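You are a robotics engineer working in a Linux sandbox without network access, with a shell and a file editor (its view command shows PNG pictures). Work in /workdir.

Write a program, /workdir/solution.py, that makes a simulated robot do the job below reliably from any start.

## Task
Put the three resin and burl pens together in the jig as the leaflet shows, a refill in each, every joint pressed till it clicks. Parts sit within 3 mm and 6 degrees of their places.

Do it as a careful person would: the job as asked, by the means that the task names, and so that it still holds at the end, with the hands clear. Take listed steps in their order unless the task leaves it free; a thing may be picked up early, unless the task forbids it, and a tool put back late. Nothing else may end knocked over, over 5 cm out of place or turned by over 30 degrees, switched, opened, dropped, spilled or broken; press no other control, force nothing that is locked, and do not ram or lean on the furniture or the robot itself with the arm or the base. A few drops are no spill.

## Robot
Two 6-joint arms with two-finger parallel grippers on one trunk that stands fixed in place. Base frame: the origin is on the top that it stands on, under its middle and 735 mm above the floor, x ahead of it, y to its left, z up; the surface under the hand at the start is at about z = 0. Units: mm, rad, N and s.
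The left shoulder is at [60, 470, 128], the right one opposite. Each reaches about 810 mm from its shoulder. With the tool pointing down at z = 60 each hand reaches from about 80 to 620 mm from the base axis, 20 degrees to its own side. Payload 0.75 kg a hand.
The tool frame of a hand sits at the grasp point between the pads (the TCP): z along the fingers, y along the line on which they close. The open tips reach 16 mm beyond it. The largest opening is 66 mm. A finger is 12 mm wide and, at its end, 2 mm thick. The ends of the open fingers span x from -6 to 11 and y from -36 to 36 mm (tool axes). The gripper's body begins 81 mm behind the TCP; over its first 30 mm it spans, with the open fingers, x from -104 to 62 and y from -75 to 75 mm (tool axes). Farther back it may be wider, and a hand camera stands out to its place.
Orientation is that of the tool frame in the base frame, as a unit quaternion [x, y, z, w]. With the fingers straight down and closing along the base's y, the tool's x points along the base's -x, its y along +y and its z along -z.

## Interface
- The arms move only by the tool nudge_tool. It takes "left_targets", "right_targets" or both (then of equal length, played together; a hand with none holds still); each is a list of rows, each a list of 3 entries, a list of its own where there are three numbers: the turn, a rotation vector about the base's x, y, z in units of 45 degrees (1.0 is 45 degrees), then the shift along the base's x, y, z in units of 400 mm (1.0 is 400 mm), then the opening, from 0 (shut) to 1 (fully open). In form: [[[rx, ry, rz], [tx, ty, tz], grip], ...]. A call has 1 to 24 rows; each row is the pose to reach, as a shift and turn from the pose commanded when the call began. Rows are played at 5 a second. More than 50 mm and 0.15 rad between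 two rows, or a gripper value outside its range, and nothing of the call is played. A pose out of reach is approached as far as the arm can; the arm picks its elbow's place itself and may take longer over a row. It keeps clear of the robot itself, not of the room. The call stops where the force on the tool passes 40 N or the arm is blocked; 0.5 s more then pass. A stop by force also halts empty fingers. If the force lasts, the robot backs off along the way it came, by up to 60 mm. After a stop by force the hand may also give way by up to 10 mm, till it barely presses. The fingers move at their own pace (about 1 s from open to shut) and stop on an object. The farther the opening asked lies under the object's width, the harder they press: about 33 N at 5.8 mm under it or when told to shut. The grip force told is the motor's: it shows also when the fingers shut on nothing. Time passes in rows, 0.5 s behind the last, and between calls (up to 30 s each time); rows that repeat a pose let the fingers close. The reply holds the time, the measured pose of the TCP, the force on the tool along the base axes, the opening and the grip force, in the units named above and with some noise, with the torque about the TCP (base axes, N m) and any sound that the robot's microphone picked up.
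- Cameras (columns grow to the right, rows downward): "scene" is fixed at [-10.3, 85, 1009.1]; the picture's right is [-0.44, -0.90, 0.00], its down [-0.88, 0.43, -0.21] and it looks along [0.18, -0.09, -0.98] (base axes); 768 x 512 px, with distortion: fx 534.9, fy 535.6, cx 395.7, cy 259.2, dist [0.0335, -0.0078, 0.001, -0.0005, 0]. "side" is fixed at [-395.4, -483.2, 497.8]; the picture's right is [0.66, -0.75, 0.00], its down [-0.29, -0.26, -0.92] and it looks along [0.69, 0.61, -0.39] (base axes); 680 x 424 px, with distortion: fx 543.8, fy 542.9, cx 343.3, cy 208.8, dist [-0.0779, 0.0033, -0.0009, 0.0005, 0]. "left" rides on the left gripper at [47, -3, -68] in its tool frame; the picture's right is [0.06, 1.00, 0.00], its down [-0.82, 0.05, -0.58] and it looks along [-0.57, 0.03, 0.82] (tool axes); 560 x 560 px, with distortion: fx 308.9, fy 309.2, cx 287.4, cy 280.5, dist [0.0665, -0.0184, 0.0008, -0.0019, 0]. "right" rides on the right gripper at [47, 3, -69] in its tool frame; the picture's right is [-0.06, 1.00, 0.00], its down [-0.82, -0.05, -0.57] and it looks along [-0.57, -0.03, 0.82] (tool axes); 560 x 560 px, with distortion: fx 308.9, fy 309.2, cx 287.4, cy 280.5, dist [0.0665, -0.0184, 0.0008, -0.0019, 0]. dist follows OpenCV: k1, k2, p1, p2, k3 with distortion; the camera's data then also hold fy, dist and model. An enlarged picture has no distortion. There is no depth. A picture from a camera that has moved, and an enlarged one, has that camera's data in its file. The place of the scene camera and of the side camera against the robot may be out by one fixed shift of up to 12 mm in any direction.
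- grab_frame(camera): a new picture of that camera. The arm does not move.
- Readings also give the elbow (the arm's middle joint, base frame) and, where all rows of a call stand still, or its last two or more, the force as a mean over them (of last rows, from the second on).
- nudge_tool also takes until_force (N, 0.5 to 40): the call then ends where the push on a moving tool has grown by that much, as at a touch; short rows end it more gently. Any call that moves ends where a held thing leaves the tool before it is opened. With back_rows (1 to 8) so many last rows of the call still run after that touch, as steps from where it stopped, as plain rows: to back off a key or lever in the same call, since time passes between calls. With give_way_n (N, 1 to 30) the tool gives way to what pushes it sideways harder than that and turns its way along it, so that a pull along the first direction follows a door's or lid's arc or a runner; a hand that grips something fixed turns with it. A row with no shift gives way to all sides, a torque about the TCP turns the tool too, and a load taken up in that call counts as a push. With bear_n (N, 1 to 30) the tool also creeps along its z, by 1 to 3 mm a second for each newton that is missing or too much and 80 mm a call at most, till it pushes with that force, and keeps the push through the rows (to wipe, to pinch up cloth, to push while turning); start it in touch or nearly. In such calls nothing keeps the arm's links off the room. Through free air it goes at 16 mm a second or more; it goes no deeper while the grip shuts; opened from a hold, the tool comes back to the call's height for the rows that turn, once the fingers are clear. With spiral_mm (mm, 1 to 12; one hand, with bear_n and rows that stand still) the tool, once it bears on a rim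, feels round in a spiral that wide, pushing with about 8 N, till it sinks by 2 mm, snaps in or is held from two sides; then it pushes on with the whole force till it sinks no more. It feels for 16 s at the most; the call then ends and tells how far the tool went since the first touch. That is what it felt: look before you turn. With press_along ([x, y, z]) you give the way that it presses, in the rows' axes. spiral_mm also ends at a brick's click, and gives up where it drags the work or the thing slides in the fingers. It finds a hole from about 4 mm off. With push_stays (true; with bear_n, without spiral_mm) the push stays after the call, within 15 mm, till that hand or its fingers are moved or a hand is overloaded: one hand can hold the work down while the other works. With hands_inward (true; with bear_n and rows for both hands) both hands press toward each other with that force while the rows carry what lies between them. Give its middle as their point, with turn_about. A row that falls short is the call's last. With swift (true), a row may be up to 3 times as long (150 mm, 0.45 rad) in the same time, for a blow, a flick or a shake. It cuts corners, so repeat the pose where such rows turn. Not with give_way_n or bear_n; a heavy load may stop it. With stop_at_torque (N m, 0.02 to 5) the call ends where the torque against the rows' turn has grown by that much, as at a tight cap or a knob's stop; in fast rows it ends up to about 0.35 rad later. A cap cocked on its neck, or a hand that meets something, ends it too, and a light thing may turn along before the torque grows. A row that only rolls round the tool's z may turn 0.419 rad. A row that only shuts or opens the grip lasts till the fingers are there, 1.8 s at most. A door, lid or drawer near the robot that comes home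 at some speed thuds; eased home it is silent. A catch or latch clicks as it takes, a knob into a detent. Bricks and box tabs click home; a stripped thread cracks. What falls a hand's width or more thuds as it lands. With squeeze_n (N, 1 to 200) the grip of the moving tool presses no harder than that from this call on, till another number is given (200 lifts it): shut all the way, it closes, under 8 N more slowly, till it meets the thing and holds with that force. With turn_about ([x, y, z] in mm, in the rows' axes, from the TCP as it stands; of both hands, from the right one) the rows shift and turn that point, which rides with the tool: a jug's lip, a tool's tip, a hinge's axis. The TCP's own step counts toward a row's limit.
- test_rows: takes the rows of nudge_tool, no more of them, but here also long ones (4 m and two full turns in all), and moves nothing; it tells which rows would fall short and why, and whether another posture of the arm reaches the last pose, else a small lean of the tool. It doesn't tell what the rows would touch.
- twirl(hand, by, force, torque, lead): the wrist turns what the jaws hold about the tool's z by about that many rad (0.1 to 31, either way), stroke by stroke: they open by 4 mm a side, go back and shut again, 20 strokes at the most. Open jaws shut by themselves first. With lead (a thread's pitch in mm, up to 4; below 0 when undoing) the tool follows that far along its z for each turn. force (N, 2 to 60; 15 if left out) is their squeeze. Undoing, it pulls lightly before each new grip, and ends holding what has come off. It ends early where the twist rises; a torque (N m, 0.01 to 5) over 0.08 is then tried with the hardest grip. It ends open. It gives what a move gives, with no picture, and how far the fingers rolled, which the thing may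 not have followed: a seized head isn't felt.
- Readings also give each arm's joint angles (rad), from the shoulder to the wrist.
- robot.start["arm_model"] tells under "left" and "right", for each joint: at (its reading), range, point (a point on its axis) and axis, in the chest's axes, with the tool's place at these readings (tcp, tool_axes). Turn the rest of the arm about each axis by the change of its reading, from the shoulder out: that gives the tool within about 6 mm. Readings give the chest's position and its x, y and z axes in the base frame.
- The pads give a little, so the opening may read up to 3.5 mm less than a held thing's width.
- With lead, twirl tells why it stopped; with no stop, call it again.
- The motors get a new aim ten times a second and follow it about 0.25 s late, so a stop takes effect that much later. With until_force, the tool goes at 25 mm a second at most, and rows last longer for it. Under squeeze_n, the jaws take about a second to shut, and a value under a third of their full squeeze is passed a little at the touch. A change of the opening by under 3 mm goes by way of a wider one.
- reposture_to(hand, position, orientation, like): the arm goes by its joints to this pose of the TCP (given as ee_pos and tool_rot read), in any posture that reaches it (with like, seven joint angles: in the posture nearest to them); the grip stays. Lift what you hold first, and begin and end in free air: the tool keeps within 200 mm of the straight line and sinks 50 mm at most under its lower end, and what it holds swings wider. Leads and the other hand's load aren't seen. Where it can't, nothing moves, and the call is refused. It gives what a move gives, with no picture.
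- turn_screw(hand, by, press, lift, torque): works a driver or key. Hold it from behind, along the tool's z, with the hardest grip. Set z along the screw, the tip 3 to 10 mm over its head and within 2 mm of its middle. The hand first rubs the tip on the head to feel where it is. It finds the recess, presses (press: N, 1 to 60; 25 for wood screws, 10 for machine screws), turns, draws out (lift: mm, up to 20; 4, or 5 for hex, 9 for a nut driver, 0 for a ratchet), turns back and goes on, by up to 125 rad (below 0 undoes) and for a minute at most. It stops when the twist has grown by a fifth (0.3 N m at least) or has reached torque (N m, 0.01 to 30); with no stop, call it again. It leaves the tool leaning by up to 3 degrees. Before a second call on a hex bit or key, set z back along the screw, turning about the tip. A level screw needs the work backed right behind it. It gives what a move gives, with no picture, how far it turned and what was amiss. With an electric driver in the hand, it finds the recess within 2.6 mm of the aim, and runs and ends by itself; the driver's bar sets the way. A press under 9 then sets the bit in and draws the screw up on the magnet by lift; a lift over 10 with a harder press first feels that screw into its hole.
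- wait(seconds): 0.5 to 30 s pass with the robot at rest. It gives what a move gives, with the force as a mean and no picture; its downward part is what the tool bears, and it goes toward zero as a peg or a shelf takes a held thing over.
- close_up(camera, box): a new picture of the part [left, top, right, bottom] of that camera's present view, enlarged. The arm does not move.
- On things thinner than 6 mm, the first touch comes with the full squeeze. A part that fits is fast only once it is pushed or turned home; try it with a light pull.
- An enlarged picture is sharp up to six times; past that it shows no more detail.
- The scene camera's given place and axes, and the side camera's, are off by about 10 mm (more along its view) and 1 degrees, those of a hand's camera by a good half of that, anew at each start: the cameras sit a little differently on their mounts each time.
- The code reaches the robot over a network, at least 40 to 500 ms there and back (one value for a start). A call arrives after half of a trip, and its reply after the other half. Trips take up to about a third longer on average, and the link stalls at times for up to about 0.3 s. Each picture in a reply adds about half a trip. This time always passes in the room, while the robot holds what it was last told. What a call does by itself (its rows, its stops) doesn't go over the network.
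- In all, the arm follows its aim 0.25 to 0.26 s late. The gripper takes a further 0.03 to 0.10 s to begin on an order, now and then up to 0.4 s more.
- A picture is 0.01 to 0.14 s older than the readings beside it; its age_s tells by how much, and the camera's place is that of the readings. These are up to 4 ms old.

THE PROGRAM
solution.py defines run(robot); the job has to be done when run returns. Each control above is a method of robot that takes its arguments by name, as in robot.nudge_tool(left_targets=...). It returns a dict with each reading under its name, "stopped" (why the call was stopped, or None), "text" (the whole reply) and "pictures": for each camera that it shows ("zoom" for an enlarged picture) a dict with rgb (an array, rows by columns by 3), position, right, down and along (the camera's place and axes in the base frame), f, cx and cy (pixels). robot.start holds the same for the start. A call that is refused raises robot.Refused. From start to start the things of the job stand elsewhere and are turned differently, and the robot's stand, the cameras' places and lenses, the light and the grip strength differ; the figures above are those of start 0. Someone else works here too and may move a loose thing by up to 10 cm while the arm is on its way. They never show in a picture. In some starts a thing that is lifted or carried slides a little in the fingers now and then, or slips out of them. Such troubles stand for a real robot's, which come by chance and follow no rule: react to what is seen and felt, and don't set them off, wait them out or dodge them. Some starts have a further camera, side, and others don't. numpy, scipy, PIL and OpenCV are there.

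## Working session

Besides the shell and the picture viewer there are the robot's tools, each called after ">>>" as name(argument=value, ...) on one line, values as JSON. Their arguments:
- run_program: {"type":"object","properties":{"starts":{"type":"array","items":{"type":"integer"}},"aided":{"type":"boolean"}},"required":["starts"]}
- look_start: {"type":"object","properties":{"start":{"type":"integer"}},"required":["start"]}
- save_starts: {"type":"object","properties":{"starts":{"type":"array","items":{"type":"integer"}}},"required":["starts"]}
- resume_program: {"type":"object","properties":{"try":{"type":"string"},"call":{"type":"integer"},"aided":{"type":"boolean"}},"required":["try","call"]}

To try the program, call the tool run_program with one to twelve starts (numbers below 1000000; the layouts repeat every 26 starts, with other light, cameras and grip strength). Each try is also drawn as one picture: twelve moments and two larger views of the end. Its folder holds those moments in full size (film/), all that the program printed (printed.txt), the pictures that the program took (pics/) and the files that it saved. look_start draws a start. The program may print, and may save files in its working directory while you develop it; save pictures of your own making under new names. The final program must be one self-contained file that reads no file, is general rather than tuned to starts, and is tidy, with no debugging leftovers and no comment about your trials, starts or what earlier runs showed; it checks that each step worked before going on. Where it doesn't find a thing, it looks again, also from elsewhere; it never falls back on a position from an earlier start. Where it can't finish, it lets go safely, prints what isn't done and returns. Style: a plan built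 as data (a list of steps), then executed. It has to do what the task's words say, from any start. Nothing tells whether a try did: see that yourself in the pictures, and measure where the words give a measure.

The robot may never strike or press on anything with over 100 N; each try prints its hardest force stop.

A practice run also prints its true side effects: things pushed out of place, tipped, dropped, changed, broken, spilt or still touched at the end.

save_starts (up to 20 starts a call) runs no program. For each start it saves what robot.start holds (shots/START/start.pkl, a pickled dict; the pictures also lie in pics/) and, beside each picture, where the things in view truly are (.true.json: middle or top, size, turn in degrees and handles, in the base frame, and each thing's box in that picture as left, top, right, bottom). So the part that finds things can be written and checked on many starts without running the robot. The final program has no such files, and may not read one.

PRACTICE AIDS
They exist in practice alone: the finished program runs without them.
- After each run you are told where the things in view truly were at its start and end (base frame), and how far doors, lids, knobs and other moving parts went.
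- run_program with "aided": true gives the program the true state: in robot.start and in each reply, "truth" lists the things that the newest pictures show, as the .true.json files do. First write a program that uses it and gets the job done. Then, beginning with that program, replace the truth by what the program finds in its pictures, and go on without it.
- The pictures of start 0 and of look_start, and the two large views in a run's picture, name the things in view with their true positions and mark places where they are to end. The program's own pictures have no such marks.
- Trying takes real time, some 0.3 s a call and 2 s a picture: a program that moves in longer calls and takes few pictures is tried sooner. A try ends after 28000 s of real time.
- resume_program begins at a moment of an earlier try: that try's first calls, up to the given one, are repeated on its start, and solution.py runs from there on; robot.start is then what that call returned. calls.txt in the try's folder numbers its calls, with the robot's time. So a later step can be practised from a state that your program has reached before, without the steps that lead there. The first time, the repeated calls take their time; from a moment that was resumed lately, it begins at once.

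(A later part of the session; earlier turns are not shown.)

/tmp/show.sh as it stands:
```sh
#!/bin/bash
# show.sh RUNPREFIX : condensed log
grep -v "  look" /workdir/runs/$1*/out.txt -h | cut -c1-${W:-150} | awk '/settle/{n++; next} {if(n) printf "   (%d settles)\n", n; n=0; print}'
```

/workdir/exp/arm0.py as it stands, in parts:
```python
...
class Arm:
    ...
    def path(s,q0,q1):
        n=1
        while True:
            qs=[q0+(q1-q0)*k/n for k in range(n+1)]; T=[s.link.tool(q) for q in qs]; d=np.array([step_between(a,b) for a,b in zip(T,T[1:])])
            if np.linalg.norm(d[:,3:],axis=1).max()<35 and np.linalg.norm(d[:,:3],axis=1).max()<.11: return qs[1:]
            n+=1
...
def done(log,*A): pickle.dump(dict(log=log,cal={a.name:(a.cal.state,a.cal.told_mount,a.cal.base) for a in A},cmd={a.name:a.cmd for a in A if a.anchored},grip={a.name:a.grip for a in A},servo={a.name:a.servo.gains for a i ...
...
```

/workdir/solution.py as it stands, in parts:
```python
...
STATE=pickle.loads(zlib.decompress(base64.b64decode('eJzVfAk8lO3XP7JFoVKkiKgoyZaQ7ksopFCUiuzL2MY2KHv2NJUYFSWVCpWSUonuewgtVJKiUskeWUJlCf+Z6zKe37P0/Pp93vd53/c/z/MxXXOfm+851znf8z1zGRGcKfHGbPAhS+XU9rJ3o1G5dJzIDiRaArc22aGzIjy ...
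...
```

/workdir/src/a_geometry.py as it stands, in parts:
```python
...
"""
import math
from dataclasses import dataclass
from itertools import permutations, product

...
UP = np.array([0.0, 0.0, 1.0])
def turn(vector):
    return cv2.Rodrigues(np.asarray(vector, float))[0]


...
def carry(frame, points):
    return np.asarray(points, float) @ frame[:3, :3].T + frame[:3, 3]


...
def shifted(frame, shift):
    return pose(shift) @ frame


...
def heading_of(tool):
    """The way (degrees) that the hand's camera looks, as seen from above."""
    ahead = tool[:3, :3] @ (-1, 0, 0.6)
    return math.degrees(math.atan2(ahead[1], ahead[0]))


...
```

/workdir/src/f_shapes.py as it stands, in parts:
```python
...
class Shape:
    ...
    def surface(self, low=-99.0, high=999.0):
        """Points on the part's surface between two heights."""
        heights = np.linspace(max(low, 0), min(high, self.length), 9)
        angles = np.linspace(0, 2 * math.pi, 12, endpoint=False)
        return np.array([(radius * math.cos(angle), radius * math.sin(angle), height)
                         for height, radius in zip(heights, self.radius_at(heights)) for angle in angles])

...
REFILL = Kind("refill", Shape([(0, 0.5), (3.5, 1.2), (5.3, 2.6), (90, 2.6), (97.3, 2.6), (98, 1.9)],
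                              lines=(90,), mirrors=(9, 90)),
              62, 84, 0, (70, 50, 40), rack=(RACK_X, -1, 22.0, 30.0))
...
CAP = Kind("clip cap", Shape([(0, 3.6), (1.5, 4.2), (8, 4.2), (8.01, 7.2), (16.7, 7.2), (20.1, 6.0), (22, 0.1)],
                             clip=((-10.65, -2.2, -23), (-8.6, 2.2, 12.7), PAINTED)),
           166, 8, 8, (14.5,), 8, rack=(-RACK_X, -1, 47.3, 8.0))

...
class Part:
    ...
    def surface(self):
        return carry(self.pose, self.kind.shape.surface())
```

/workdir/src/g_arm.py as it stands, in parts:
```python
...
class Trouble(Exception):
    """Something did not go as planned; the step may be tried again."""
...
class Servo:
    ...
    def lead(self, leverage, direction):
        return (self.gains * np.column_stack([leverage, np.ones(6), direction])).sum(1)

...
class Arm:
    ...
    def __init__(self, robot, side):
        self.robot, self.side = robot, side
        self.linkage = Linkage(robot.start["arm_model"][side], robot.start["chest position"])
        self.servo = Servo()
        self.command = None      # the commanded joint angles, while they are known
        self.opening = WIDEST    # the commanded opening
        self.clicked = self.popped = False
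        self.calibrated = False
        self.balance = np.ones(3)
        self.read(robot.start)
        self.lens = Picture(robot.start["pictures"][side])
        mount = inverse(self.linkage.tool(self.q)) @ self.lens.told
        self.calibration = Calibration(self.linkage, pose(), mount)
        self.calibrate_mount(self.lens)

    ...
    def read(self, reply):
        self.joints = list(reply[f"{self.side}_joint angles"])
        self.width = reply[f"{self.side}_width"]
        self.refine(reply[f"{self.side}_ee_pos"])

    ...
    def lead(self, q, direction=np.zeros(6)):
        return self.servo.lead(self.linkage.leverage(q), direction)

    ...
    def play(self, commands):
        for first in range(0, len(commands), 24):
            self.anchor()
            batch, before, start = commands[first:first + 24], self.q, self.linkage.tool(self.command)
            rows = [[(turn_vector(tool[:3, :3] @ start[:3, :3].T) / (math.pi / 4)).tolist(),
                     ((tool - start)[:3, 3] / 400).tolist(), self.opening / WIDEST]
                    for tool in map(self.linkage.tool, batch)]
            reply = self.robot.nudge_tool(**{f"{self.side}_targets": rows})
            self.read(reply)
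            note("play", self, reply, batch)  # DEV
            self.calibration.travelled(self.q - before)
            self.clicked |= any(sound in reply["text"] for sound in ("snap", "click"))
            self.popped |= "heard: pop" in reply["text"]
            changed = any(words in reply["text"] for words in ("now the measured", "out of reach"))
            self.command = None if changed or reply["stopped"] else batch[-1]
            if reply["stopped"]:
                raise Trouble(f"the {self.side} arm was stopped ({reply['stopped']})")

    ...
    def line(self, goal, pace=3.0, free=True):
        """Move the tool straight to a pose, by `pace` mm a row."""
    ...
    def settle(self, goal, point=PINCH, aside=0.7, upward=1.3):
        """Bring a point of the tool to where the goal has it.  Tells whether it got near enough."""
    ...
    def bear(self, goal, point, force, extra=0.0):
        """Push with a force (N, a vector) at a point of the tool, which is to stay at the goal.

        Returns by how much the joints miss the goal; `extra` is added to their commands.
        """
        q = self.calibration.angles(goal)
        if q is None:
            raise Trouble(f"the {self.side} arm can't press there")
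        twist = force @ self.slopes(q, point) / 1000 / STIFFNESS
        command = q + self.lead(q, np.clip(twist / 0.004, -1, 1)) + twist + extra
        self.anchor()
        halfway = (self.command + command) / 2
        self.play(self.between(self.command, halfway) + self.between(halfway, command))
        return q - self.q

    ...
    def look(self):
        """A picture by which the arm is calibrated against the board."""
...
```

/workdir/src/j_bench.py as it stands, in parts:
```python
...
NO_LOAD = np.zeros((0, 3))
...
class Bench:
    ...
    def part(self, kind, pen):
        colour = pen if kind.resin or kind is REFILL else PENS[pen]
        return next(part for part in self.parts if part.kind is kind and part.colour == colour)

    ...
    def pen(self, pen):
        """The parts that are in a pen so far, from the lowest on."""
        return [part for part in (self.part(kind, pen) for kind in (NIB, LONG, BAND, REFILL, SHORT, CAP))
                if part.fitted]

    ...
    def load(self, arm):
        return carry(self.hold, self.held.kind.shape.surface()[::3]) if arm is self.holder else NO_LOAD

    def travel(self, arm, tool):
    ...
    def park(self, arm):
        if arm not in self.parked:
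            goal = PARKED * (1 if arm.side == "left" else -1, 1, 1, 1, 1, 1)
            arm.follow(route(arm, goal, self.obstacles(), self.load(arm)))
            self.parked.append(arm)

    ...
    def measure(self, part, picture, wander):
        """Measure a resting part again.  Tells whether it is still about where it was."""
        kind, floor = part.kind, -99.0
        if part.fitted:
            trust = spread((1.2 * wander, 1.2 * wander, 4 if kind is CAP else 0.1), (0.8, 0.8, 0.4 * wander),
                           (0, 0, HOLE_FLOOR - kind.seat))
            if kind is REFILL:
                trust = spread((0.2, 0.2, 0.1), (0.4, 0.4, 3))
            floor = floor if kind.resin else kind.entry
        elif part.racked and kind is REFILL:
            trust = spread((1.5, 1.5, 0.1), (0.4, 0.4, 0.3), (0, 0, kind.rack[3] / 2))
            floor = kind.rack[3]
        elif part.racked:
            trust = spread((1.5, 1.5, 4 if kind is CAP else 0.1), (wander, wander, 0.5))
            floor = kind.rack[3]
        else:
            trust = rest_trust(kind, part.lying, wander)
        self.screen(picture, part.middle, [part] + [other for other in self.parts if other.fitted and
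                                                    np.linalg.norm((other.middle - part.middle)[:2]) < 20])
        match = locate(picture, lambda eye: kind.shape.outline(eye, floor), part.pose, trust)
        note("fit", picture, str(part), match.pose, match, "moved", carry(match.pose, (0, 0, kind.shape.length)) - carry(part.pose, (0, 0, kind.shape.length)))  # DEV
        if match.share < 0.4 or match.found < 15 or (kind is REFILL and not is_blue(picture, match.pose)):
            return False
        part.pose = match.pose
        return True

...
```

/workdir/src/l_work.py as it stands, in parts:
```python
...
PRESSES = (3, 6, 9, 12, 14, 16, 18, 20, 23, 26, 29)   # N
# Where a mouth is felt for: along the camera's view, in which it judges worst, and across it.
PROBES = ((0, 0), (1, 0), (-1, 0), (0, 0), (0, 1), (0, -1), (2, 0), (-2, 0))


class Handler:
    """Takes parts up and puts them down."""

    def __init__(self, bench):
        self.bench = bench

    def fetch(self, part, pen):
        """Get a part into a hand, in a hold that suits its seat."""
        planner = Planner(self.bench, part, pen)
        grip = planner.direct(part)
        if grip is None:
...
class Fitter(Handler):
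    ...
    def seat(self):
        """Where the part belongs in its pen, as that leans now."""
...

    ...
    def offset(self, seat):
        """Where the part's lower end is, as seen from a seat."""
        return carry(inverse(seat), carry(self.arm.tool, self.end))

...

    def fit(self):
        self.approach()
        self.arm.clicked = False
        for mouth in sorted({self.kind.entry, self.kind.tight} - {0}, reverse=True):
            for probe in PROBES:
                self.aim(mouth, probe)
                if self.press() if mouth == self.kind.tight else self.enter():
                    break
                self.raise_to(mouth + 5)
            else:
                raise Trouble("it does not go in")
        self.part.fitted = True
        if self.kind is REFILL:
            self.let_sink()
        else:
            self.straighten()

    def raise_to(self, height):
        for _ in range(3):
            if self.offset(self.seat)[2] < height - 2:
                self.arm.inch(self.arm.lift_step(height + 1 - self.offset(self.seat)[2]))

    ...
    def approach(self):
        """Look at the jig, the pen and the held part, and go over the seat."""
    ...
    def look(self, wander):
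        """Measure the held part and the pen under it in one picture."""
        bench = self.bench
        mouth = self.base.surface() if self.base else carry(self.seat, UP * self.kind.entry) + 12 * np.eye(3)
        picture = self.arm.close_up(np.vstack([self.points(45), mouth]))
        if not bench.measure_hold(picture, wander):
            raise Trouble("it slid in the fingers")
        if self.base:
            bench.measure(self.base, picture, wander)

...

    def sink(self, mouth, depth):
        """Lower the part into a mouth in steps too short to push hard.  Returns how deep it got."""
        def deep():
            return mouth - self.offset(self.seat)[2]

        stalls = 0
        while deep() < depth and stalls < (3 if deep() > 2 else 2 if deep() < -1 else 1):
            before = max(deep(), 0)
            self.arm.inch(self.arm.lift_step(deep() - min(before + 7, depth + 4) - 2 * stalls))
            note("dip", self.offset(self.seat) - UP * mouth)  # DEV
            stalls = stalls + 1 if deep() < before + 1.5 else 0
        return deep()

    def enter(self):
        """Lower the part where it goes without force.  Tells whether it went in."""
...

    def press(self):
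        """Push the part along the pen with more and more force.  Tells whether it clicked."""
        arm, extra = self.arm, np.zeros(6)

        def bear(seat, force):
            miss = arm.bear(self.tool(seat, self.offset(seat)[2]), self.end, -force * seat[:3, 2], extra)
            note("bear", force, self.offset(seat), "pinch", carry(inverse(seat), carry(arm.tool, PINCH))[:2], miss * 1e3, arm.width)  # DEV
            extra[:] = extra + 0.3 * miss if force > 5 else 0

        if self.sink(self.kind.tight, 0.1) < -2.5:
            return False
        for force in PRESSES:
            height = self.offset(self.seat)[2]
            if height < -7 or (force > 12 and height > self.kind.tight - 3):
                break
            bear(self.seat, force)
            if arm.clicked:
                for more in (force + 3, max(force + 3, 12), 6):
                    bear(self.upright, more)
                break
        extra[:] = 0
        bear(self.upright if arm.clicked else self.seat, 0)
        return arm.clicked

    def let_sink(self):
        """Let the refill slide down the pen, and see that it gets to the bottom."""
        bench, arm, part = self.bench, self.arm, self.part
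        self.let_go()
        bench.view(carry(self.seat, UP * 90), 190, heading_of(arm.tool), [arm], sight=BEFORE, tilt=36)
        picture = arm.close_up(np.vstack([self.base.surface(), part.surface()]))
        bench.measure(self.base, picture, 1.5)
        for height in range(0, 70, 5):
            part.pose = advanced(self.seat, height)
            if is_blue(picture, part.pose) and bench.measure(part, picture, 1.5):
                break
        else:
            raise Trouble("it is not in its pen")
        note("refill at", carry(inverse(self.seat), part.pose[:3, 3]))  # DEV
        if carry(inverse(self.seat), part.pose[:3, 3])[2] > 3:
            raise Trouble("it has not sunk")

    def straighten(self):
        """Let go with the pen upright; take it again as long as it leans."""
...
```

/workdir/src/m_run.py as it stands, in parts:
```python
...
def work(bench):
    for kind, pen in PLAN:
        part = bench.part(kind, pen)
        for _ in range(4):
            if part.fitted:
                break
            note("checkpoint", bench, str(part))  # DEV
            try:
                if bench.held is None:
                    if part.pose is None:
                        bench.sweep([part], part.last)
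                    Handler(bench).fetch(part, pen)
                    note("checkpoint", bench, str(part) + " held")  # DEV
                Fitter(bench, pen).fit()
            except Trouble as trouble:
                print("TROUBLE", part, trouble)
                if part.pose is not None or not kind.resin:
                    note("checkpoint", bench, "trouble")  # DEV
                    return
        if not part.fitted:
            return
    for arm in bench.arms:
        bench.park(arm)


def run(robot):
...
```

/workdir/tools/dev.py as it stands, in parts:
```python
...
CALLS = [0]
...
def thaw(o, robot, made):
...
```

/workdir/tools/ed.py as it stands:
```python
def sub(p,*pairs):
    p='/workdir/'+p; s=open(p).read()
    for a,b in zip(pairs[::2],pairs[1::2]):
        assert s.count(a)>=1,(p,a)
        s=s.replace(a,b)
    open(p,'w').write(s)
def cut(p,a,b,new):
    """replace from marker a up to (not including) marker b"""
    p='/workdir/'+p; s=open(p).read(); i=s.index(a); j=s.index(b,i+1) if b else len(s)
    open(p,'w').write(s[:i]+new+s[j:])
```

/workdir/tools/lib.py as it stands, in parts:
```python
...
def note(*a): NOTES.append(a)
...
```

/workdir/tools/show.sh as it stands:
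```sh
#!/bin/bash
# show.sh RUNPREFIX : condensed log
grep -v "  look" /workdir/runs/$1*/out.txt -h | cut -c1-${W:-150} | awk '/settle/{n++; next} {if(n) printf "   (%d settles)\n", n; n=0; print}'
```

```bash
cd /workdir && cat runs/*/out.txt runs/*/printed.txt 2>/dev/null | grep -o "heard[^']*" | sort | uniq -c; for r in 027 028 032; do echo == $r; tools/show.sh $r | grep -E "bear|heard|checkpoint|stands|dip" | cut -c1-120 | head -75; done
```

```text
      3 heard: pop
     31 heard: snap
== 027
== checkpoint 30 gold nib cpu 13
== checkpoint 44 gold nib held cpu 14
   dip [-1.3  2.3 15.5]
   stands [-0.5 -0.2  0.2]
== checkpoint 62 silver nib cpu 14
== checkpoint 72 silver nib held cpu 15
   dip [-1.   1.7 15.9]
   stands [ 0.2 -0.4 -0. ]
== checkpoint 87 black nib cpu 15
== checkpoint 97 black nib held cpu 16
   dip [-0.6  0.6 16.4]
   stands [-0.2 -0.6  0.3]
== checkpoint 115 teal long barrel cpu 17
== checkpoint 125 teal long barrel held cpu 17
   dip [-0.7  1.4  7.6]
   bear 3 [-0.3  0.8  4.2] pinch [-0.2  0.3] [ 0.5 -9.8  3.  -1.2 -4.6 -0.5] 14.4
   bear 6 [-0.   0.2  2.9] pinch [-0.1 -0.1] [ 0.6 -4.3  2.2 -1.2 -2.2 -0.5] 14.4
   ! call 139 ['heard: snap'] None
   bear 9 [-0.7  0.9 -0.4] pinch [-0.8  0.8] [ 1.1 -1.3 -9.4 -1.3  8.3  0.1] 14.4
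   bear 18 [-2.2  2.1 -0.9] pinch [-2.2  2. ] [  1.4   6.4 -13.1   1.4   4.3   0.3] 14.4
   bear 18 [-2.3  2.1 -1. ] pinch [-2.2  1.9] [ 1.5  5.6 -8.8  1.4 -1.3  0.4] 14.4
   bear 6 [-1.9  1.9 -0.8] pinch [-1.8  1.7] [ 1.   4.  -5.3  1.4 -4.1  1.8] 14.4
   bear 0 [-1.6  1.7 -0.5] pinch [-1.5  1.5] [ 0.6  3.7 -4.6  1.4 -3.6  1.4] 14.4
   stands [-1.2  0.8  0.6]
== checkpoint 150 red long barrel cpu 18
== checkpoint 160 red long barrel held cpu 19
   dip [-0.2  1.1  8.6]
   dip [0.4 0.2 7.3]
   bear 3 [ 0.6 -0.6  4.4] pinch [ 0.8 -1.2] [-0.7 -9.9  7.   0.5 -2.7 -4.7] 14.4
   bear 6 [ 0.2 -0.7  3.6] pinch [ 0.4 -1.2] [-0.1 -5.1  5.7  0.5 -2.3 -4.1] 14.4
   ! call 175 ['heard: snap'] None
   bear 9 [-0.5  0.8 -0.1] pinch [-0.2  0.1] [ 0.  -5.2 -3.6  0.5  2.1 -4. ] 14.4
   bear 18 [-0.7  0.9 -0.5] pinch [-0.5  0.3] [-0.2  0.5 -3.2  1.6 -0.6  0.6] 14.4
   bear 18 [-1.   1.2 -0.6] pinch [-0.7  0.6] [-0.   0.3 -0.9  1.6 -4.7  0.8] 14.4
   bear 6 [-0.7  1.1 -0.5] pinch [-0.5  0.5] [-0.4  1.7 -2.5  1.6 -2.4  2.4] 14.4
   bear 0 [-0.2  0.9 -0.1] pinch [-0.1  0.4] [-0.2  2.4 -2.7 -0.4 -0.9  2.6] 14.4
   stands [0.3 0.3 0.3]
== checkpoint 183 purple long barrel cpu 19
== checkpoint 190 purple long barrel cpu 20
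== checkpoint 215 purple long barrel cpu 23
== checkpoint 240 purple long barrel cpu 26
== checkpoint 265 gold band cpu 28
== checkpoint 279 gold band held cpu 29
   dip [-0.   0.6  6.5]
   bear 3 [-0.   0.9  0.4] pinch [-0.1  0.9] [  0.8 -14.   -0.2  -3.4  -2.   -2.7] 14.8
   ! call 293 ['heard: snap'] None
   bear 6 [ 0.4 -0.  -1.6] pinch [0.2 0.2] [-0.  -5.3  1.1 -1.4 -0.  -3.6] 14.8
   bear 18 [-2.9  1.9 -2.7] pinch [-3.   2.1] [  4.4   3.1 -11.2  -1.2   0.3   2.4] 14.8
   bear 18 [-2.8  1.3 -3.6] pinch [-2.9  1.4] [ 4.9  0.8 -4.6 -1.2 -5.   3. ] 14.8
   bear 6 [-1.9  0.8 -3.4] pinch [-2.   0.9] [ 2.2 -0.5  1.2  1.8 -8.5 -0.8] 14.4
   bear 0 [-1.3 -0.1 -3.4] pinch [-1.4  0.1] [ 1.8 -0.6  0.7  1.8 -2.9 -1.2] 14.4
   stands [-0.7  0.8 -0.6]
== checkpoint 309 silver band cpu 30
== checkpoint 319 silver band held cpu 30
   dip [0.5 0.9 6.9]
   bear 3 [-0.   1.7 -0.4] pinch [-0.3  2.4] [ -1.1 -11.9  -5.2  -0.6  -0.4  -2.3] 15.6
   ! call 331 ['heard: snap'] None
   bear 6 [ 0.4  0.3 -1.7] pinch [0.  1.1] [-1.1 -1.5 -1.7  0.4  1.7 -2.2] 15.6
   bear 18 [-1.   1.6 -2.7] pinch [-1.2  2.3] [-1.  -1.7 -1.9  3.2 -5.7 -2.1] 15.6
   bear 18 [-1.2  1.6 -4.4] pinch [-1.4  2.3] [ -0.6  -5.    2.5   3.1 -10.8  -1.6] 15.6
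   bear 6 [ 0.3 -0.  -4.6] pinch [0.  0.9] [-1.1 -0.9  0.7  1.2 -0.1 -2.1] 15.6
   bear 0 [ 0.4  0.1 -4.5] pinch [0. 1.] [-0.4  1.2 -1.7 -0.9  2.2 -1.3] 15.6
   stands [ 0.1 -0.1 -0.6]
== checkpoint 338 black band cpu 31
== checkpoint 348 black band held cpu 32
   dip [0.  0.6 8.4]
   bear 3 [-0.7  2.6 -2.1] pinch [-0.9  3. ] [  1.1 -11.2 -13.3  -3.9   3.1   0.6] 15.6
   bear 6 [ -2.5   4.3 -13.9] pinch [-2.6  4.7] [  0.6 -11.3 -16.2   2.3  -2.9  -2.5] 15.6
   bear 9 [ -1.7   5.  -22.1] pinch [-1.9  5.3] [  1.2 -11.9  -2.8  -4.  -18.7  -1.3] 15.6
   bear 12 [ -2.4   6.4 -34. ] pinch [-2.6  6.7] [  1.5  -7.8 -22.4  -4.3  -2.2  -0.5] 15.6
   bear 14 [ -1.9   5.3 -43. ] pinch [-2.1  5.6] [  1.5  -9.1 -11.   -4.5  -9.4   2.1] 15.6
   bear 16 [ -1.6   3.4 -43.6] pinch [-1.8  3.9] [  0.4  -1.9   4.2  -0.4 -21.7   1.4] 15.6
   bear 18 [ -1.4   1.9 -44. ] pinch [-1.7  2.5] [ 1.3  1.4 -2.8 -0.6 -7.1  2.4] 15.6
   bear 20 [ -1.2   1.2 -44.3] pinch [-1.5  1.9] [ 1.4  4.6 -8.6 -0.7  2.5  2.5] 15.6
   bear 23 [ -1.2   1.  -44.4] pinch [-1.5  1.7] [ 0.8  4.  -7.   1.4  1.6  2. ] 15.6
== 028
== checkpoint 30 gold nib cpu 17
== checkpoint 40 gold nib held cpu 17
   dip [-1.3  2.4 15.5]
   stands [-0.4 -0.1  0.4]
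== checkpoint 56 silver nib cpu 18
== checkpoint 66 silver nib held cpu 19
   dip [-0.4  1.2 16.2]
   stands [-0.2 -0.1 -0. ]
== checkpoint 86 black nib cpu 19
== checkpoint 98 black nib held cpu 20
   dip [-0.5  1.5 18.6]
   stands [-0.3 -0.6  0.5]
== checkpoint 114 teal long barrel cpu 20
== checkpoint 124 teal long barrel held cpu 21
   dip [-0.2 -0.1  5.8]
   bear 3 [ 0.4 -0.5  3.9] pinch [ 0.6 -0.7] [-2.4 -6.1  2.6  4.   0.6 -3.2] 14.4
   bear 6 [0.1 0.  1.8] pinch [ 0.3 -0.1] [-2.5 -2.6 -3.3  4.1  5.1 -5.3] 14.4
   ! call 139 ['heard: snap'] None
   bear 9 [-0.4  0.5  0.6] pinch [-0.2  0.2] [-2.  -1.5 -1.7  4.1  0.5 -4.8] 14.4
   bear 12 [-0.6  0.6 -0.2] pinch [-0.6  0.2] [ 1.6 -2.8 -0.3 -1.7 -2.2  0.3] 14.4
   bear 12 [-0.6  0.5 -0.2] pinch [-0.6  0.2] [ 1.6 -0.3  0.4 -1.7 -3.3  0.4] 14.4
   bear 6 [-0.5  0.4 -0.2] pinch [-0.5  0.1] [ 1.5 -0.1  0.1 -1.7 -2.2  0.3] 14.4
   bear 0 [-0.4  0.3  0.2] pinch [-0.5  0. ] [ 1.5  0.9  0.  -1.8 -2.2  2.4] 14.4
   stands [-0.6  0.3  0.6]
== checkpoint 146 red long barrel cpu 21
== checkpoint 159 red long barrel held cpu 22
   dip [-0.4 -0.3  6.8]
   bear 3 [-0.1 -0.9  4.1] pinch [-0.1 -0.4] [ -2.3 -12.4  11.5   6.4  -7.5   0.1] 14.4
   bear 6 [ 0.  -0.7  3.4] pinch [-0.  -0.2] [-1.7 -9.  12.5  4.4 -9.9 -1.2] 14.4
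   ! call 181 ['heard: snap'] None
   bear 9 [ 0.7  0.6 -0.6] pinch [0.5 1. ] [-2.  -6.8 -1.9  0.4  3.3 -1.4] 14.4
   bear 12 [ 0.7  0.1 -0.3] pinch [0.4 0.8] [-1.9 -0.4  0.3  1.1  0.6 -1.5] 14.4
   bear 12 [ 0.7  0.1 -0.3] pinch [0.3 0.9] [-1.4  1.7 -2.9  0.   3.7 -0.9] 14.4
   bear 6 [ 0.1  1.1 -0.2] pinch [-0.2  1.8] [-1.2  4.2 -6.5  0.   2.8 -0.7] 14.4
   bear 0 [0.1 1.1 1.2] pinch [-0.1  1.6] [-1.2  1.   3.1  0.  -7.7 -0.8] 14.4
   stands [-0.1 -0.4  0.2]
== checkpoint 188 purple long barrel cpu 23
== checkpoint 208 purple long barrel held cpu 23
   dip [-0.2 -0.1  7.1]
   bear 3 [0.3 0.7 4.9] pinch [0.9 1.6] [-0.2 -8.9  7.1  0.2 -3.5 -0.8] 13.7
   bear 6 [0.  0.6 3.6] pinch [0.6 1.4] [-0.6 -5.8  4.9  0.2 -2.4 -1.2] 13.7
   ! call 226 ['heard: snap'] None
   bear 9 [-0.6 -0.6  0.2] pinch [0.  0.3] [-0.7 -3.3 -6.2  0.2  5.2 -1.4] 13.7
   bear 12 [-0.7 -1.1  0.4] pinch [-0.  -0.3] [ 0.3  0.6 -1.4 -1.1 -3.7 -0.2] 13.7
   bear 12 [-0.5 -1.1  0.4] pinch [ 0.2 -0.2] [ 0.6 -0.8  0.9 -1.2 -5.5  0.1] 13.7
   bear 6 [-0.4 -1.   0.4] pinch [ 0.3 -0.2] [ 0.8  0.7 -0.9 -1.2 -3.3  0.3] 13.7
   bear 0 [-0.2 -0.9  0.7] pinch [ 0.4 -0.1] [ 0.5  0.3  0.4 -0.1 -4.2 -0. ] 13.7
   stands [-0.1 -0.2  0.5]
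== checkpoint 233 gold band cpu 25
== checkpoint 245 gold band held cpu 25
   dip [-0.3  1.1  3.9]
   ! call 258 ['heard: snap'] None
   bear 3 [ 0.   0.1 -1.4] pinch [-0.3  0.6] [ -0.5 -16.9   7.1   0.8  -8.   -3.3] 15.2
   bear 6 [ 0.5 -0.4 -1.4] pinch [0.1 0.4] [-0.9 -4.3  3.8  0.6 -2.  -3.7] 14.8
   bear 12 [-0.2  0.2 -1.6] pinch [-0.6  0.9] [-0.2  1.  -2.2  0.6  1.7 -3. ] 14.8
   bear 6 [-0.3  0.6 -1.8] pinch [-0.7  1.3] [-0.4  2.4 -4.2  0.6  2.3 -3.2] 14.8
   bear 0 [-0.2  0.7 -1.5] pinch [-0.6  1.5] [-0.7  1.5 -1.2  0.6 -1.8 -3.5] 14.8
   stands [-0.3  0.4 -0.4]
== checkpoint 265 silver band cpu 26
== checkpoint 277 silver band held cpu 27
   dip [0.4 1.8 5.1]
   ! call 288 ['heard: snap'] None
   bear 3 [ 0.6  0.3 -1.2] pinch [0.7 0. ] [-1.2 -8.5 -7.1 -0.2  8.1 -2.5] 15.6
   bear 6 [ 0.3  0.4 -1. ] pinch [0.3 0.2] [-1.  -1.7  2.4  0.5 -3.6 -2.3] 15.6
   bear 12 [ 0.1  0.7 -1.2] pinch [0.1 0.5] [-1.   2.5 -4.5  0.5  2.1 -2.3] 15.6
   bear 6 [ 0.   0.9 -1.2] pinch [0.1 0.7] [-1.  -1.1  1.7  0.5 -5.5 -2.4] 15.6
   bear 0 [ 0.3  0.5 -1.1] pinch [0.3 0.3] [-1.2  2.3 -3.3  0.5  2.1 -2.4] 15.6
   stands [-0.1  0.4 -0.2]
== checkpoint 295 black band cpu 27
== checkpoint 305 black band held cpu 28
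   dip [-0.6  1.3  3.5]
   ! call 318 ['heard: snap'] None
   bear 3 [-0.3  0.6 -1.3] pinch [-0.4  0.5] [ 1.1 -6.9 -3.2 -2.3  0.7 -0.7] 15.6
   bear 6 [-0.4  0.1 -0.7] pinch [-0.4  0.1] [  2.1  -4.5   9.1  -4.  -10.7   0.7] 15.6
   bear 12 [-1.5  1.8 -1.2] pinch [-1.6  1.8] [  2.1   6.2 -11.7  -2.    2.4   0.8] 15.6
== 032
== checkpoint 424 teal short barrel cpu 0
== checkpoint 435 teal short barrel held cpu 1
   dip [-0.4 -2.4 -1.2]
   dip [-0.4 -0.3 -5. ]
   dip [-0.2 -1.8 -6.9]
   bear 3 [ 0.  -0.2 13.3] pinch [0.3 0.6] [-0.2 -0.2 -2.8  0.7  2.  -0.4] 13.7
   bear 6 [-0.5 -1.6 13.1] pinch [-0.1 -0.8] [ 0.9  1.5 -1.9 -1.8 -5.7  0.7] 13.7
   bear 9 [-1.1 -2.6 12.9] pinch [-0.6 -1.7] [ 1.3  4.6 -6.3 -4.  -6.4  1.1] 13.7
   bear 12 [-0.4 -2.5 12.9] pinch [-0.1 -1.6] [ 0.7  3.3 -3.4  0.3 -7.9  0.5] 13.7
   bear 14 [ 0.4 -2.7 12.8] pinch [ 0.6 -1.7] [ 0.1  3.6 -4.6  5.6 -6.1 -0.2] 13.7
   bear 16 [-0.1 -2.5 12.8] pinch [ 0.2 -1.6] [ 0.   3.8 -4.5  3.7 -6.3 -0.3] 13.7
   bear 18 [-1.2 -3.6 12.7] pinch [-0.8 -2.6] [  0.1   4.1  -3.6   0.6 -13.5  -0.3] 13.7
   bear 20 [ 0.1 -1.5 12.6] pinch [ 0.3 -0.6] [-0.1  3.2 -5.1  2.7 -1.1 -0.4] 13.7
   bear 0 [-0.5 -0.6 13.3] pinch [-0.1  0.1] [ 0.2  2.3 -0.9 -1.4 -2.4 -0.2] 13.7
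   dip [-0.3 -1.8 -2.1]
   dip [ 0.1 -2.2 -5.4]
   dip [-0.4 -1.  -6.5]
   bear 3 [-0.6 -3.2  9.7] pinch [-0.2 -2.1] [ 0.7  0.2 -9.8  0.5 -5.4 -1.7] 13.7
   bear 6 [-1.  -3.8  4.7] pinch [-0.5 -2.6] [  0.5  -0.1 -11.9   0.6  -6.   -2.1] 13.7
   bear 9 [-0.7 -2.6  2.9] pinch [-0.3 -1.5] [  0.2  -1.1  -0.4   0.9 -11.5  -2.6] 13.7
   ! call 480 ['heard: snap'] None
   bear 12 [-0.7 -2.8 -0.6] pinch [-0.2 -1.7] [ 0.3 -0.1 -8.   0.8 -4.9 -2.5] 13.7
   bear 15 [-0.8 -3.3 -1.6] pinch [-0.4 -2.2] [  0.7   2.9  -3.2  -0.2 -11.9  -2.2] 13.7
   bear 15 [-0.7 -3.3 -1.6] pinch [-0.3 -2.2] [  0.9   2.7  -1.2  -0.3 -13.7  -2. ] 13.7
   bear 6 [ 0.8 -0.2 -1.2] pinch [1.1 0.5] [ 1.3  2.3 -3.6  0.6  4.  -1.6] 13.7
   bear 0 [ 0.8 -0.7 -1. ] pinch [1. 0.] [ 0.6  2.6 -3.9  2.9  2.1 -2.3] 13.7
   stands [ 0.2  0.1 -0.8]
== checkpoint 487 red short barrel cpu 2
== checkpoint 499 red short barrel held cpu 3
   dip [-0.7 -1.3 -4.2]
   dip [-0.3 -0.9 -2.7]
   dip [-0.5 -1.8 -4.1]
   dip [-1.  -2.5 -2.6]
   dip [-1.1 -2.5 -4.7]
   dip [-0.9 -2.2 -4.6]
   dip [-0.8 -2.2 -4.4]
   dip [-0.   0.8 -3.1]
   dip [ 0.3  1.3 -6. ]
   bear 3 [-0.8 -3.  15.5] pinch [-0.6 -2.7] [ 1.8  2.3 -9.5 -2.4 -4.  -2. ] 14.0
   bear 6 [-0.3 -1.9 13.2] pinch [ 0.  -1.6] [ 3.  -1.1 -4.7 -4.7 -3.4 -0.9] 14.0
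   bear 9 [ 0.2 -4.1 12.9] pinch [ 0.4 -3.7] [  2.3   2.5  -3.4   2.5 -12.4  -1.7] 14.0
   bear 12 [ 0.2 -3.9 12.8] pinch [ 0.4 -3.5] [  2.2   1.7  -1.4   2.6 -13.5  -1.9] 14.0
   bear 14 [ 0.7 -2.8 12.4] pinch [ 0.8 -2.6] [ 2.2  2.6 -4.9  2.5 -5.  -1.8] 14.0
   bear 16 [ 0.9 -2.3 12. ] pinch [ 0.9 -2.1] [ 2.1  3.4 -6.5  2.6 -1.2  0. ] 13.7
   ! call 565 ['heard: snap'] None
   bear 18 [-1.1 -5.6 -1.1] pinch [-0.6 -4.5] [  2.3 -17.5  -9.7  -0.5 -15.    0.2] 13.7
   bear 21 [ 0.1 -1.3 -2.1] pinch [ 0.2 -1.3] [ 1.8  1.8 -3.5 -1.6 -1.6 -0.7] 13.7
   bear 21 [ 0.1 -1.1 -2.1] pinch [ 0.2 -1.1] [ 1.9  1.  -1.1 -2.1 -3.2  1.3] 13.7
   bear 6 [ 0.5 -0.4 -1.8] pinch [ 0.5 -0.4] [ 1.6  1.4 -1.5 -1.   0.7  1. ] 13.7
   bear 0 [ 0.4 -0.3 -1.6] pinch [ 0.4 -0.3] [ 1.3  1.2 -1.4 -1.   0.8 -1.2] 13.7
   stands [-0.  -1.4 -0.5]
== checkpoint 572 purple short barrel cpu 5
== checkpoint 583 purple short barrel held cpu 5
   dip [-0.  -0.8 -6.8]
   bear 3 [ 0.2 -0.4  5.7] pinch [ 0.3 -0.3] [  0.7 -11.4  -3.3  -0.2   1.5   1.1] 13.7
   bear 6 [0.3 0.2 3.4] pinch [0.3 0.1] [ 0.5 -6.3  2.3 -0.2 -1.1  0.8] 13.7
   ! call 602 ['heard: snap'] None
   bear 9 [-0.4 -1.2 -0.1] pinch [-0.3 -1.2] [ 0.4 -5.  -3.6 -0.2 -1.6  0.8] 13.7
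   bear 12 [ 0.7 -1.  -1.1] pinch [ 0.7 -1.2] [ 3.6  0.  -2.3 -2.9 -0.1  4. ] 13.7
   bear 12 [ 0.9 -1.  -1.1] pinch [ 0.9 -1.2] [ 3.  -0.1  0.2 -0.8 -2.4  3.4] 13.7
   bear 6 [ 1.  -0.8 -1. ] pinch [ 1. -1.] [ 3.   0.6 -0.6 -0.8 -0.3  3.4] 13.7
   bear 0 [ 0.9 -0.9 -0.8] pinch [ 0.9 -1.1] [ 2.9  1.1 -1.1 -0.8 -0.4  3.3] 13.7
   stands [ 0.8 -0.3 -0.4]
== checkpoint 611 gold clip cap cpu 6
== checkpoint 623 gold clip cap held cpu 6
== checkpoint 626 trouble cpu 7
```

```bash
cd /workdir; for d in runs/02[3-9]* runs/03*; do echo "$d $(wc -l < $d/calls.txt) calls $(ls $d/pics | grep -c png) pics first $(ls -t --time-style=+%T -l $d/*.pkl | tail -1 | awk '{print $6}') last $(stat -c %y $d/film.png | cut -c12-19)"; done; cat src/c_board.py | head -90
```

```text
runs/023_start0 357 calls 0 pics first 21:31:20 last 00:00:00
runs/024_start0 384 calls 0 pics first 21:34:14 last 00:00:00
runs/025_start0 112 calls 53 pics first 21:41:38 last 00:00:00
runs/026_start0 204 calls 1 pics first 21:48:47 last 00:00:00
runs/027_start0 455 calls 124 pics first 21:57:01 last 00:00:00
runs/028_start0 373 calls 114 pics first 22:25:31 last 00:00:00
runs/028_start1 132 calls 51 pics first 22:25:05 last 00:00:00
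runs/028_start2 393 calls 109 pics first 22:25:35 last 00:00:00
runs/028_start3 36 calls 20 pics first 22:25:13 last 00:00:00
runs/029_start0 508 calls 25 pics first 00:01:42 last 00:00:00
runs/030_start0 429 calls 25 pics first 00:42:56 last 00:00:00
runs/031_start0 424 calls 25 pics first 00:47:39 last 00:00:00
runs/032_start0 626 calls 35 pics first 00:59:23 last 00:00:00
runs/033_start0 662 calls 1 pics first 01:24:28 last 00:00:00
runs/034_start0 625 calls 1 pics first 02:01:29 last 00:00:00
runs/035_start0 750 calls 12 pics first 02:02:57 last 00:00:00
runs/036_start0 681 calls 12 pics first 02:12:33 last 00:00:00
runs/037_start0 648 calls 17 pics first 02:28:12 last 00:00:00
runs/038_start0 652 calls 2 pics first 02:34:13 last 00:00:00
# ------------------------------------------------------------------------------------ the board

BOARD_TOP, JIG_TOP, HOLE_FLOOR = 18.0, 52.0, 28.0
HOLE_X, DOT_X, STATION_Y = -19.0, -43.0, (62.0, 0.0, -62.0)
RACK_X, RACK_Y = 73.0, (160.0, 212.0, 264.0)

WOODEN, GREY, DARKER, WHITE, LIGHTER = ((1, 0, -1), (-1, 0, 1), (-0.33, -0.34, -0.33), (0, 0, 1),
                                        (0.33, 0.34, 0.33))
PAINTED = (0.0, 0.0, 0.0)
WOOD_CHROMA = np.array([0.09, -0.205])

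# Lower corner, upper corner, and how the block stands out from what lies round it.
BOARD = ((-109.8, -319.5, 0.0), (138.9, 319.5, BOARD_TOP), WOODEN)
RACKS = (((-87.0, 140.0, BOARD_TOP), (-59.0, 284.0, 41.2), DARKER),
         ((59.0, 140.0, BOARD_TOP), (87.0, 284.0, 29.0), DARKER),
         ((59.0, -284.0, BOARD_TOP), (87.0, -140.0, 51.8), DARKER))
JIG = (((-69.5, -104.6, BOARD_TOP), (19.4, 104.6, 25.9), GREY),
       ((-55.0, -95.0, 26.0), (5.0, 95.0, JIG_TOP), WOODEN))
LABELS = [((x - 7.05, y - 50.05, BOARD_TOP), (x + 7.05, y + 50.05, BOARD_TOP + 0.4), WHITE)
          for x in (-98.0, -25.0, 48.0) for y in (-212.0, 212.0)]
MARKS = [((x, y, z), radius, contrast) for y in STATION_Y
         for x, z, radius, contrast in ((HOLE_X, JIG_TOP, 6.75, DARKER),
                                        (DOT_X, JIG_TOP + 0.3, 5.85, PAINTED))]


class Blocks:
    """The edges of blocks and of round marks on them.  Called with an eye, it gives their outline."""

    def __init__(self, blocks, marks=(), screens=(), gap=3.0):
        self.screens, self.rows = [*blocks, *screens], []
        sides = [(0, -1, 0), (1, 0, 0), (0, 1, 0), (-1, 0, 0)]
        for low, high, contrast in blocks:
            height = high[2] - low[2]
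            ring = [(low[0], low[1]), (high[0], low[1]), (high[0], high[1]), (low[0], high[1])]
            for i, (a, b) in enumerate(zip(ring, ring[1:] + ring[:1])):
                self.line((*a, high[2]), (*b, high[2]), UP, sides[i] if height > 1 else -UP, contrast, gap)
                if height > 1:
                    self.line((*b, low[2]), (*a, low[2]), -UP, sides[i], contrast, gap)
                if height > 10:
                    self.line((*a, high[2]), (*a, low[2]), sides[i], sides[i - 1], contrast, gap)
        for middle, radius, contrast in marks:
            for angle in np.arange(16) * math.pi / 8:
                out = np.array([math.cos(angle), math.sin(angle), 0])
                self.rows.append((middle + radius * out, np.cross(UP, out), UP, -UP, contrast))
        self.columns = [np.array(column, float) for column in zip(*self.rows)]

    def line(self, a, b, left, right, contrast, gap):
        """Add an edge with the normals of the faces to its left and to its right."""
        a, b = np.array(a, float), np.array(b, float)
        count = int(np.clip(np.linalg.norm(b - a) / gap, 3, 16 + np.linalg.norm(b - a) / gap / 6))
        self.rows.extend((a + (b - a) * (i + 0.5) / count, unit(b - a), left, right, contrast)
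                         for i in range(count))

    def __call__(self, eye):
        points, tangents, left, right, contrast = self.columns
        toward = unit(eye - points)
        facing_left, facing_right = (left * toward).sum(1), (right * toward).sum(1)
        rim = ((facing_left > 0) != (facing_right > 0)) & (np.maximum(facing_left, facing_right) > 0.15)
        crease = (facing_left > 0.15) & (facing_right > 0.15) & (left[:, 2] > 0.5)
        keep = (rim | crease) & ~behind(self.screens, points, eye)
        tangents = tangents * np.where(facing_left > 0, 1, -1)[:, None]
        contrast = np.where(crease[:, None], LIGHTER, contrast)
        return Outline(points[keep], tangents[keep], contrast[keep])


def behind(blocks, points, eye):
    """Which points the blocks hide from the eye."""
    toward = unit(eye - points) + 1e-9
    hidden = np.zeros(len(points), bool)
    for low, high, _ in blocks:
        if high[2] - low[2] > 1:
            a, b = (np.add(low, 0.3) - points) / toward, (np.subtract(high, 0.3) - points) / toward
            enter, leave = np.minimum(a, b).max(1), np.maximum(a, b).min(1)
            hidden |= (enter < leave) & (leave > 1)
    return hidden


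board_outline = Blocks([BOARD, *RACKS, *LABELS], screens=JIG)
jig_outline = Blocks(JIG, MARKS)

# The leaflet leans on an easel.  Its frame has z off the sheet, x up it from the middle of its foot.
LEAFLET_SHEET, LEAFLET_SLOPE = ((6.0, -210.0, -0.1), (303.0, 210.0, 0.0), LIGHTER), 60.0
LEAFLET_PLAN = ((17.0, -181.0, -0.1), (85.5, -22.0, 0.0), DARKER)
leaflet_outline = Blocks([LEAFLET_SHEET, LEAFLET_PLAN, ((28.0, -173.5, -0.1), (74.0, -29.5, 0.0), WOODEN)])


def white_balance(picture):
    """Gains for the colours that give the board's wood its true hue, or None if little of it shows."""
    pixels = picture.project([(x, y, BOARD_TOP) for x in (30, 110, 125) for y in range(-300, 301, 10)])
    shown = picture.shows(pixels)ls: cannot access 'runs/023_start0/pics': No such file or directory
ls: cannot access 'runs/024_start0/pics': No such file or directory
```

```bash
cd /workdir && python3 - <<'E'
import sys; sys.path.insert(0,'tools')
from ed import *
sub('src/a_geometry.py','import math\n','import math\nimport re\n')
sub('src/f_shapes.py','166, 8, 8, (14.5,), 8, rack','166, 31, 8, (14.5,), 8, rack')
sub('src/g_arm.py',
'        self.clicked = self.popped = False\n','        self.clicks = 0          # joints heard to take, less those heard to come apart\n',
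'''            self.clicked |= any(sound in reply["text"] for sound in ("snap", "click"))
            self.popped |= "heard: pop" in reply["text"]
''','''            heard = " ".join(re.findall("heard: (.*)", reply["text"]))
            self.clicks += heard.count("snap") + heard.count("click") - heard.count("pop")
''',
'''        command = q + self.lead(q, np.clip(twist / 0.004, -1, 1)) + twist + extra
''','''        command = q + self.lead(q, np.clip(twist / 0.004, -1, 1) * (0, 1, 0.7, 0, 0, 0)) + twist + extra
''')
sub('src/j_bench.py',
'''        return carry(self.hold, self.held.kind.shape.surface()[::3]) if arm is self.holder else NO_LOAD
''','''        if arm is not self.holder:
            return NO_LOAD
        shape = self.held.kind.shape
        return carry(self.hold, np.vstack([shape.surface()[::3], *(shape.clip or ())[:2]]))
''',
'floor = floor if kind.resin else kind.entry','floor = floor if kind.resin else kind.shoulder or kind.entry')
cut('src/l_work.py','PROBES = ','\n\nclass Handler','PROBES = ((0, 0), (0, 0), (0.7, 0), (-0.7, 0), (0, 0), (0, 0.7), (0, -0.7), (1.5, 0), (-1.5, 0), (0, 0))\n')
cut('src/l_work.py','    def fit(self):','    def raise_to','''    def fit(self):
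        self.approach()
        for mouth in sorted({self.kind.entry, self.kind.tight} - {0}, reverse=True):
            for probe in PROBES:
                self.aim(mouth, probe)
                if self.press() if mouth == self.kind.tight else self.enter():
                    break
                self.raise_to(mouth + 5)
            else:
                raise Trouble("it does not go in")
        self.part.fitted = True
        if self.kind is REFILL:
            self.let_sink()
        else:
            self.straighten()

''')
cut('src/l_work.py','        if self.base:\n            bench.measure(self.base, picture, wander)','    def sink','''        if self.base and not any(bench.measure(self.base, picture, wider * wander) for wider in (1, 3)):
            raise Trouble("its pen is not as it was")

    def aim(self, mouth, probe):
        """Bring the part's lower end just over a mouth of the pen."""
        def tool(height):
            return shifted(self.tool(self.seat, mouth + height), aside)

        arm, kind = self.arm, self.kind
        aside = turn(UP * math.radians(heading_of(arm.tool))) @ (probe[0] - 0.7 * (kind is REFILL), probe[1], 0)
        if kind is CAP and mouth == kind.entry:
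            aside = aside - 1.5 * self.seat[:3, 0]   # so that the clip passes the barrel's top
        leeway = 0.5 if mouth == kind.tight or kind is REFILL else 1.2
        for tries in range(5):
            self.look(0.5 if tries else 1.0)
            miss = carry(arm.tool, self.end) - carry(tool(0), self.end)
            note("aim", miss)  # DEV
            if np.linalg.norm(miss[:2]) < leeway + 0.12 * tries and 1 < miss[2] < 6.5:
                break
            if miss[2] > 13:
                arm.line(tool(10), 2)
            if miss[2] > 8:
                arm.settle(tool(5), self.end, 1.2, 2.0)
            else:
                arm.settle(tool(3.5), self.end, leeway, 2.0)

''')
cut('src/l_work.py','    def press(self):','    def let_sink','''    def press(self):
        """Push the part along the pen with more and more force.  Tells whether it clicked."""
        arm, kind, extra = self.arm, self.kind, np.zeros(6)
        aimed, above = arm.tool, self.offset(self.seat)[2]
        wanted = sum(part.kind.tight > 0 for part in self.bench.parts if part.fitted) + 1

        def clicked():
            return sum(arm.clicks for arm in self.bench.arms) >= wanted

        def bear(force):
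            height = self.offset(self.seat)[2]
            if height > kind.tight - 3:
                goal, axis = shifted(aimed, self.seat[:3, 2] * (height - above)), self.seat[:3, 2]
            else:
                goal, axis = self.tool(self.upright, height), UP
            miss = arm.bear(goal, self.end, -force * axis, extra)
            note("bear", force, self.offset(self.upright), np.degrees((arm.tool @ self.bench.hold)[:2, 2]), miss * 1e3, arm.width)  # DEV
            extra[:] = extra + 0.3 * miss if force > 5 else 0

        if self.sink(kind.tight, 0.1) < -2.5:
            return False
        for force in PRESSES:
            height = self.offset(self.seat)[2]
            if height < -7 or (force > 9 and height > kind.tight - 2):
                break
            bear(force)
            if clicked():
                for eased in (force + 2, force, 3, 0):
                    bear(eased)
                if clicked():
                    return True
        extra[:] = 0
        bear(0)
        return clicked()

''')
E
python3 - <<'E'
s=open('/workdir/src/m_run.py').read()
s=s.replace('''                print("TROUBLE", part, trouble)
''','''                print("TROUBLE", part, trouble)
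                note("checkpoint", bench, "trouble")  # DEV
                note("scene", bench.robot.grab_frame(camera="scene")["time"], CALLS[0])  # DEV
''').replace('''                    note("checkpoint", bench, "trouble")  # DEV
                    return''','''                    return''')
s=s.replace('''        bench.park(arm)
''','''        bench.park(arm)
    print("All three pens are done.")
''')
open('/workdir/src/m_run.py','w').write(s)
E
cd /workdir; python3 - <<'E'
import pickle,sys
E
cat > exp/c4.py <<'E'

def run(robot):
    bench = thaw(STATE, robot, {})
    bench.arms[0].clicks = 9; bench.arms[1].clicks = 0
    work(bench)
E
python3 tools/mk.py exp/c4.py runs/032_start0/state_0611.pkl
```

```text
(no output)
```

>>> resume_program(try="032_start0", call=611)

```text
start 0: the program ran to its end; ended at 1419 s after 183 calls; force stops 0; side effects: none; picture: runs/039_start0/film.png
truly, at the start (base frame, mm): gold nib middle [217.0, 185.0, 41.0], turned -90.0 degrees; ink refill middle [363.0, -136.0, 71.0], turned -90.0 degrees; silver nib middle [217.0, 237.0, 41.0], turned -90.0 degrees; ink refill middle [364.0, -188.0, 71.0], turned -90.0 degrees; black nib middle [217.0, 289.0, 41.0], turned -90.0 degrees; ink refill middle [364.0, -239.0, 71.0], turned -90.0 degrees; long teal barrel middle [118.0, 171.0, 29.0], turned -33.0 degrees; gold band middle [363.0, 289.0, 38.0], turned -90.0 degrees; short teal barrel middle [410.0, -177.0, 39.0], turned 100.0 degrees; gold clip cap middle [215.0, -187.0, 46.0], turned -90.0 degrees; long red barrel middle [422.0, 290.0, 47.0], turned 25.0 degrees; silver band middle [363.0, 185.0, 38.0], turned -90.0 degrees; short red barrel middle [279.0, -313.0, 21.0], turned 137.0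 degrees; silver clip cap middle [215.0, -239.0, 46.0], turned -90.0 degrees; long purple barrel middle [167.0, 58.0, 29.0], turned -35.0 degrees; black band middle [363.0, 237.0, 38.0], turned -90.0 degrees
truly, at the end (base frame, mm): gold nib middle [271.0, 87.0, 49.0], turned -96.0 degrees; silver nib middle [271.0, 25.0, 49.0], turned -100.0 degrees; black nib middle [271.0, -37.0, 49.0], turned -118.0 degrees; long teal barrel middle [271.0, 87.0, 91.0], turned -26.0 degrees; gold band middle [271.0, 88.0, 129.0], turned -126.0 degrees; short teal barrel middle [270.0, 88.0, 152.0], turned 140.0 degrees; gold clip cap middle [269.0, 88.0, 164.0], turned -89.0 degrees; long red barrel middle [271.0, 25.0, 91.0], turned -14.0 degrees; silver band middle [271.0, 25.0, 129.0], turned -116.0 degrees; short red barrel middle [271.0, 25.0, 152.0], turned -85.0 degrees; silver clip cap middle [269.0, 25.0, 164.0], turned -89.0 degrees; long purple barrel middle [271.0, -38.0, 91.0], turned -53.0 degrees; black band middle [271.0, -38.0, 129.0], turned -115.0 degrees; short purple barrel middle [271.0, -38.0, 152.0], turned -98.0 degrees; black clip cap middle [269.0, -38.0, 164.0], turned -89.0 degrees; blue work t-shirt middle [329.0, 552.0, 50.0], its own corners (two of the hem, then the upper outer ends) [[286.0, 453.0, 6.0], [304.0, 485.0, 5.0], [369.0, 455.0, 34.0], [354.0, 455.0, 8.0]], the middle of its top edge [350.0, 610.0, 83.0], 12% lying open
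All three pens are done.
```

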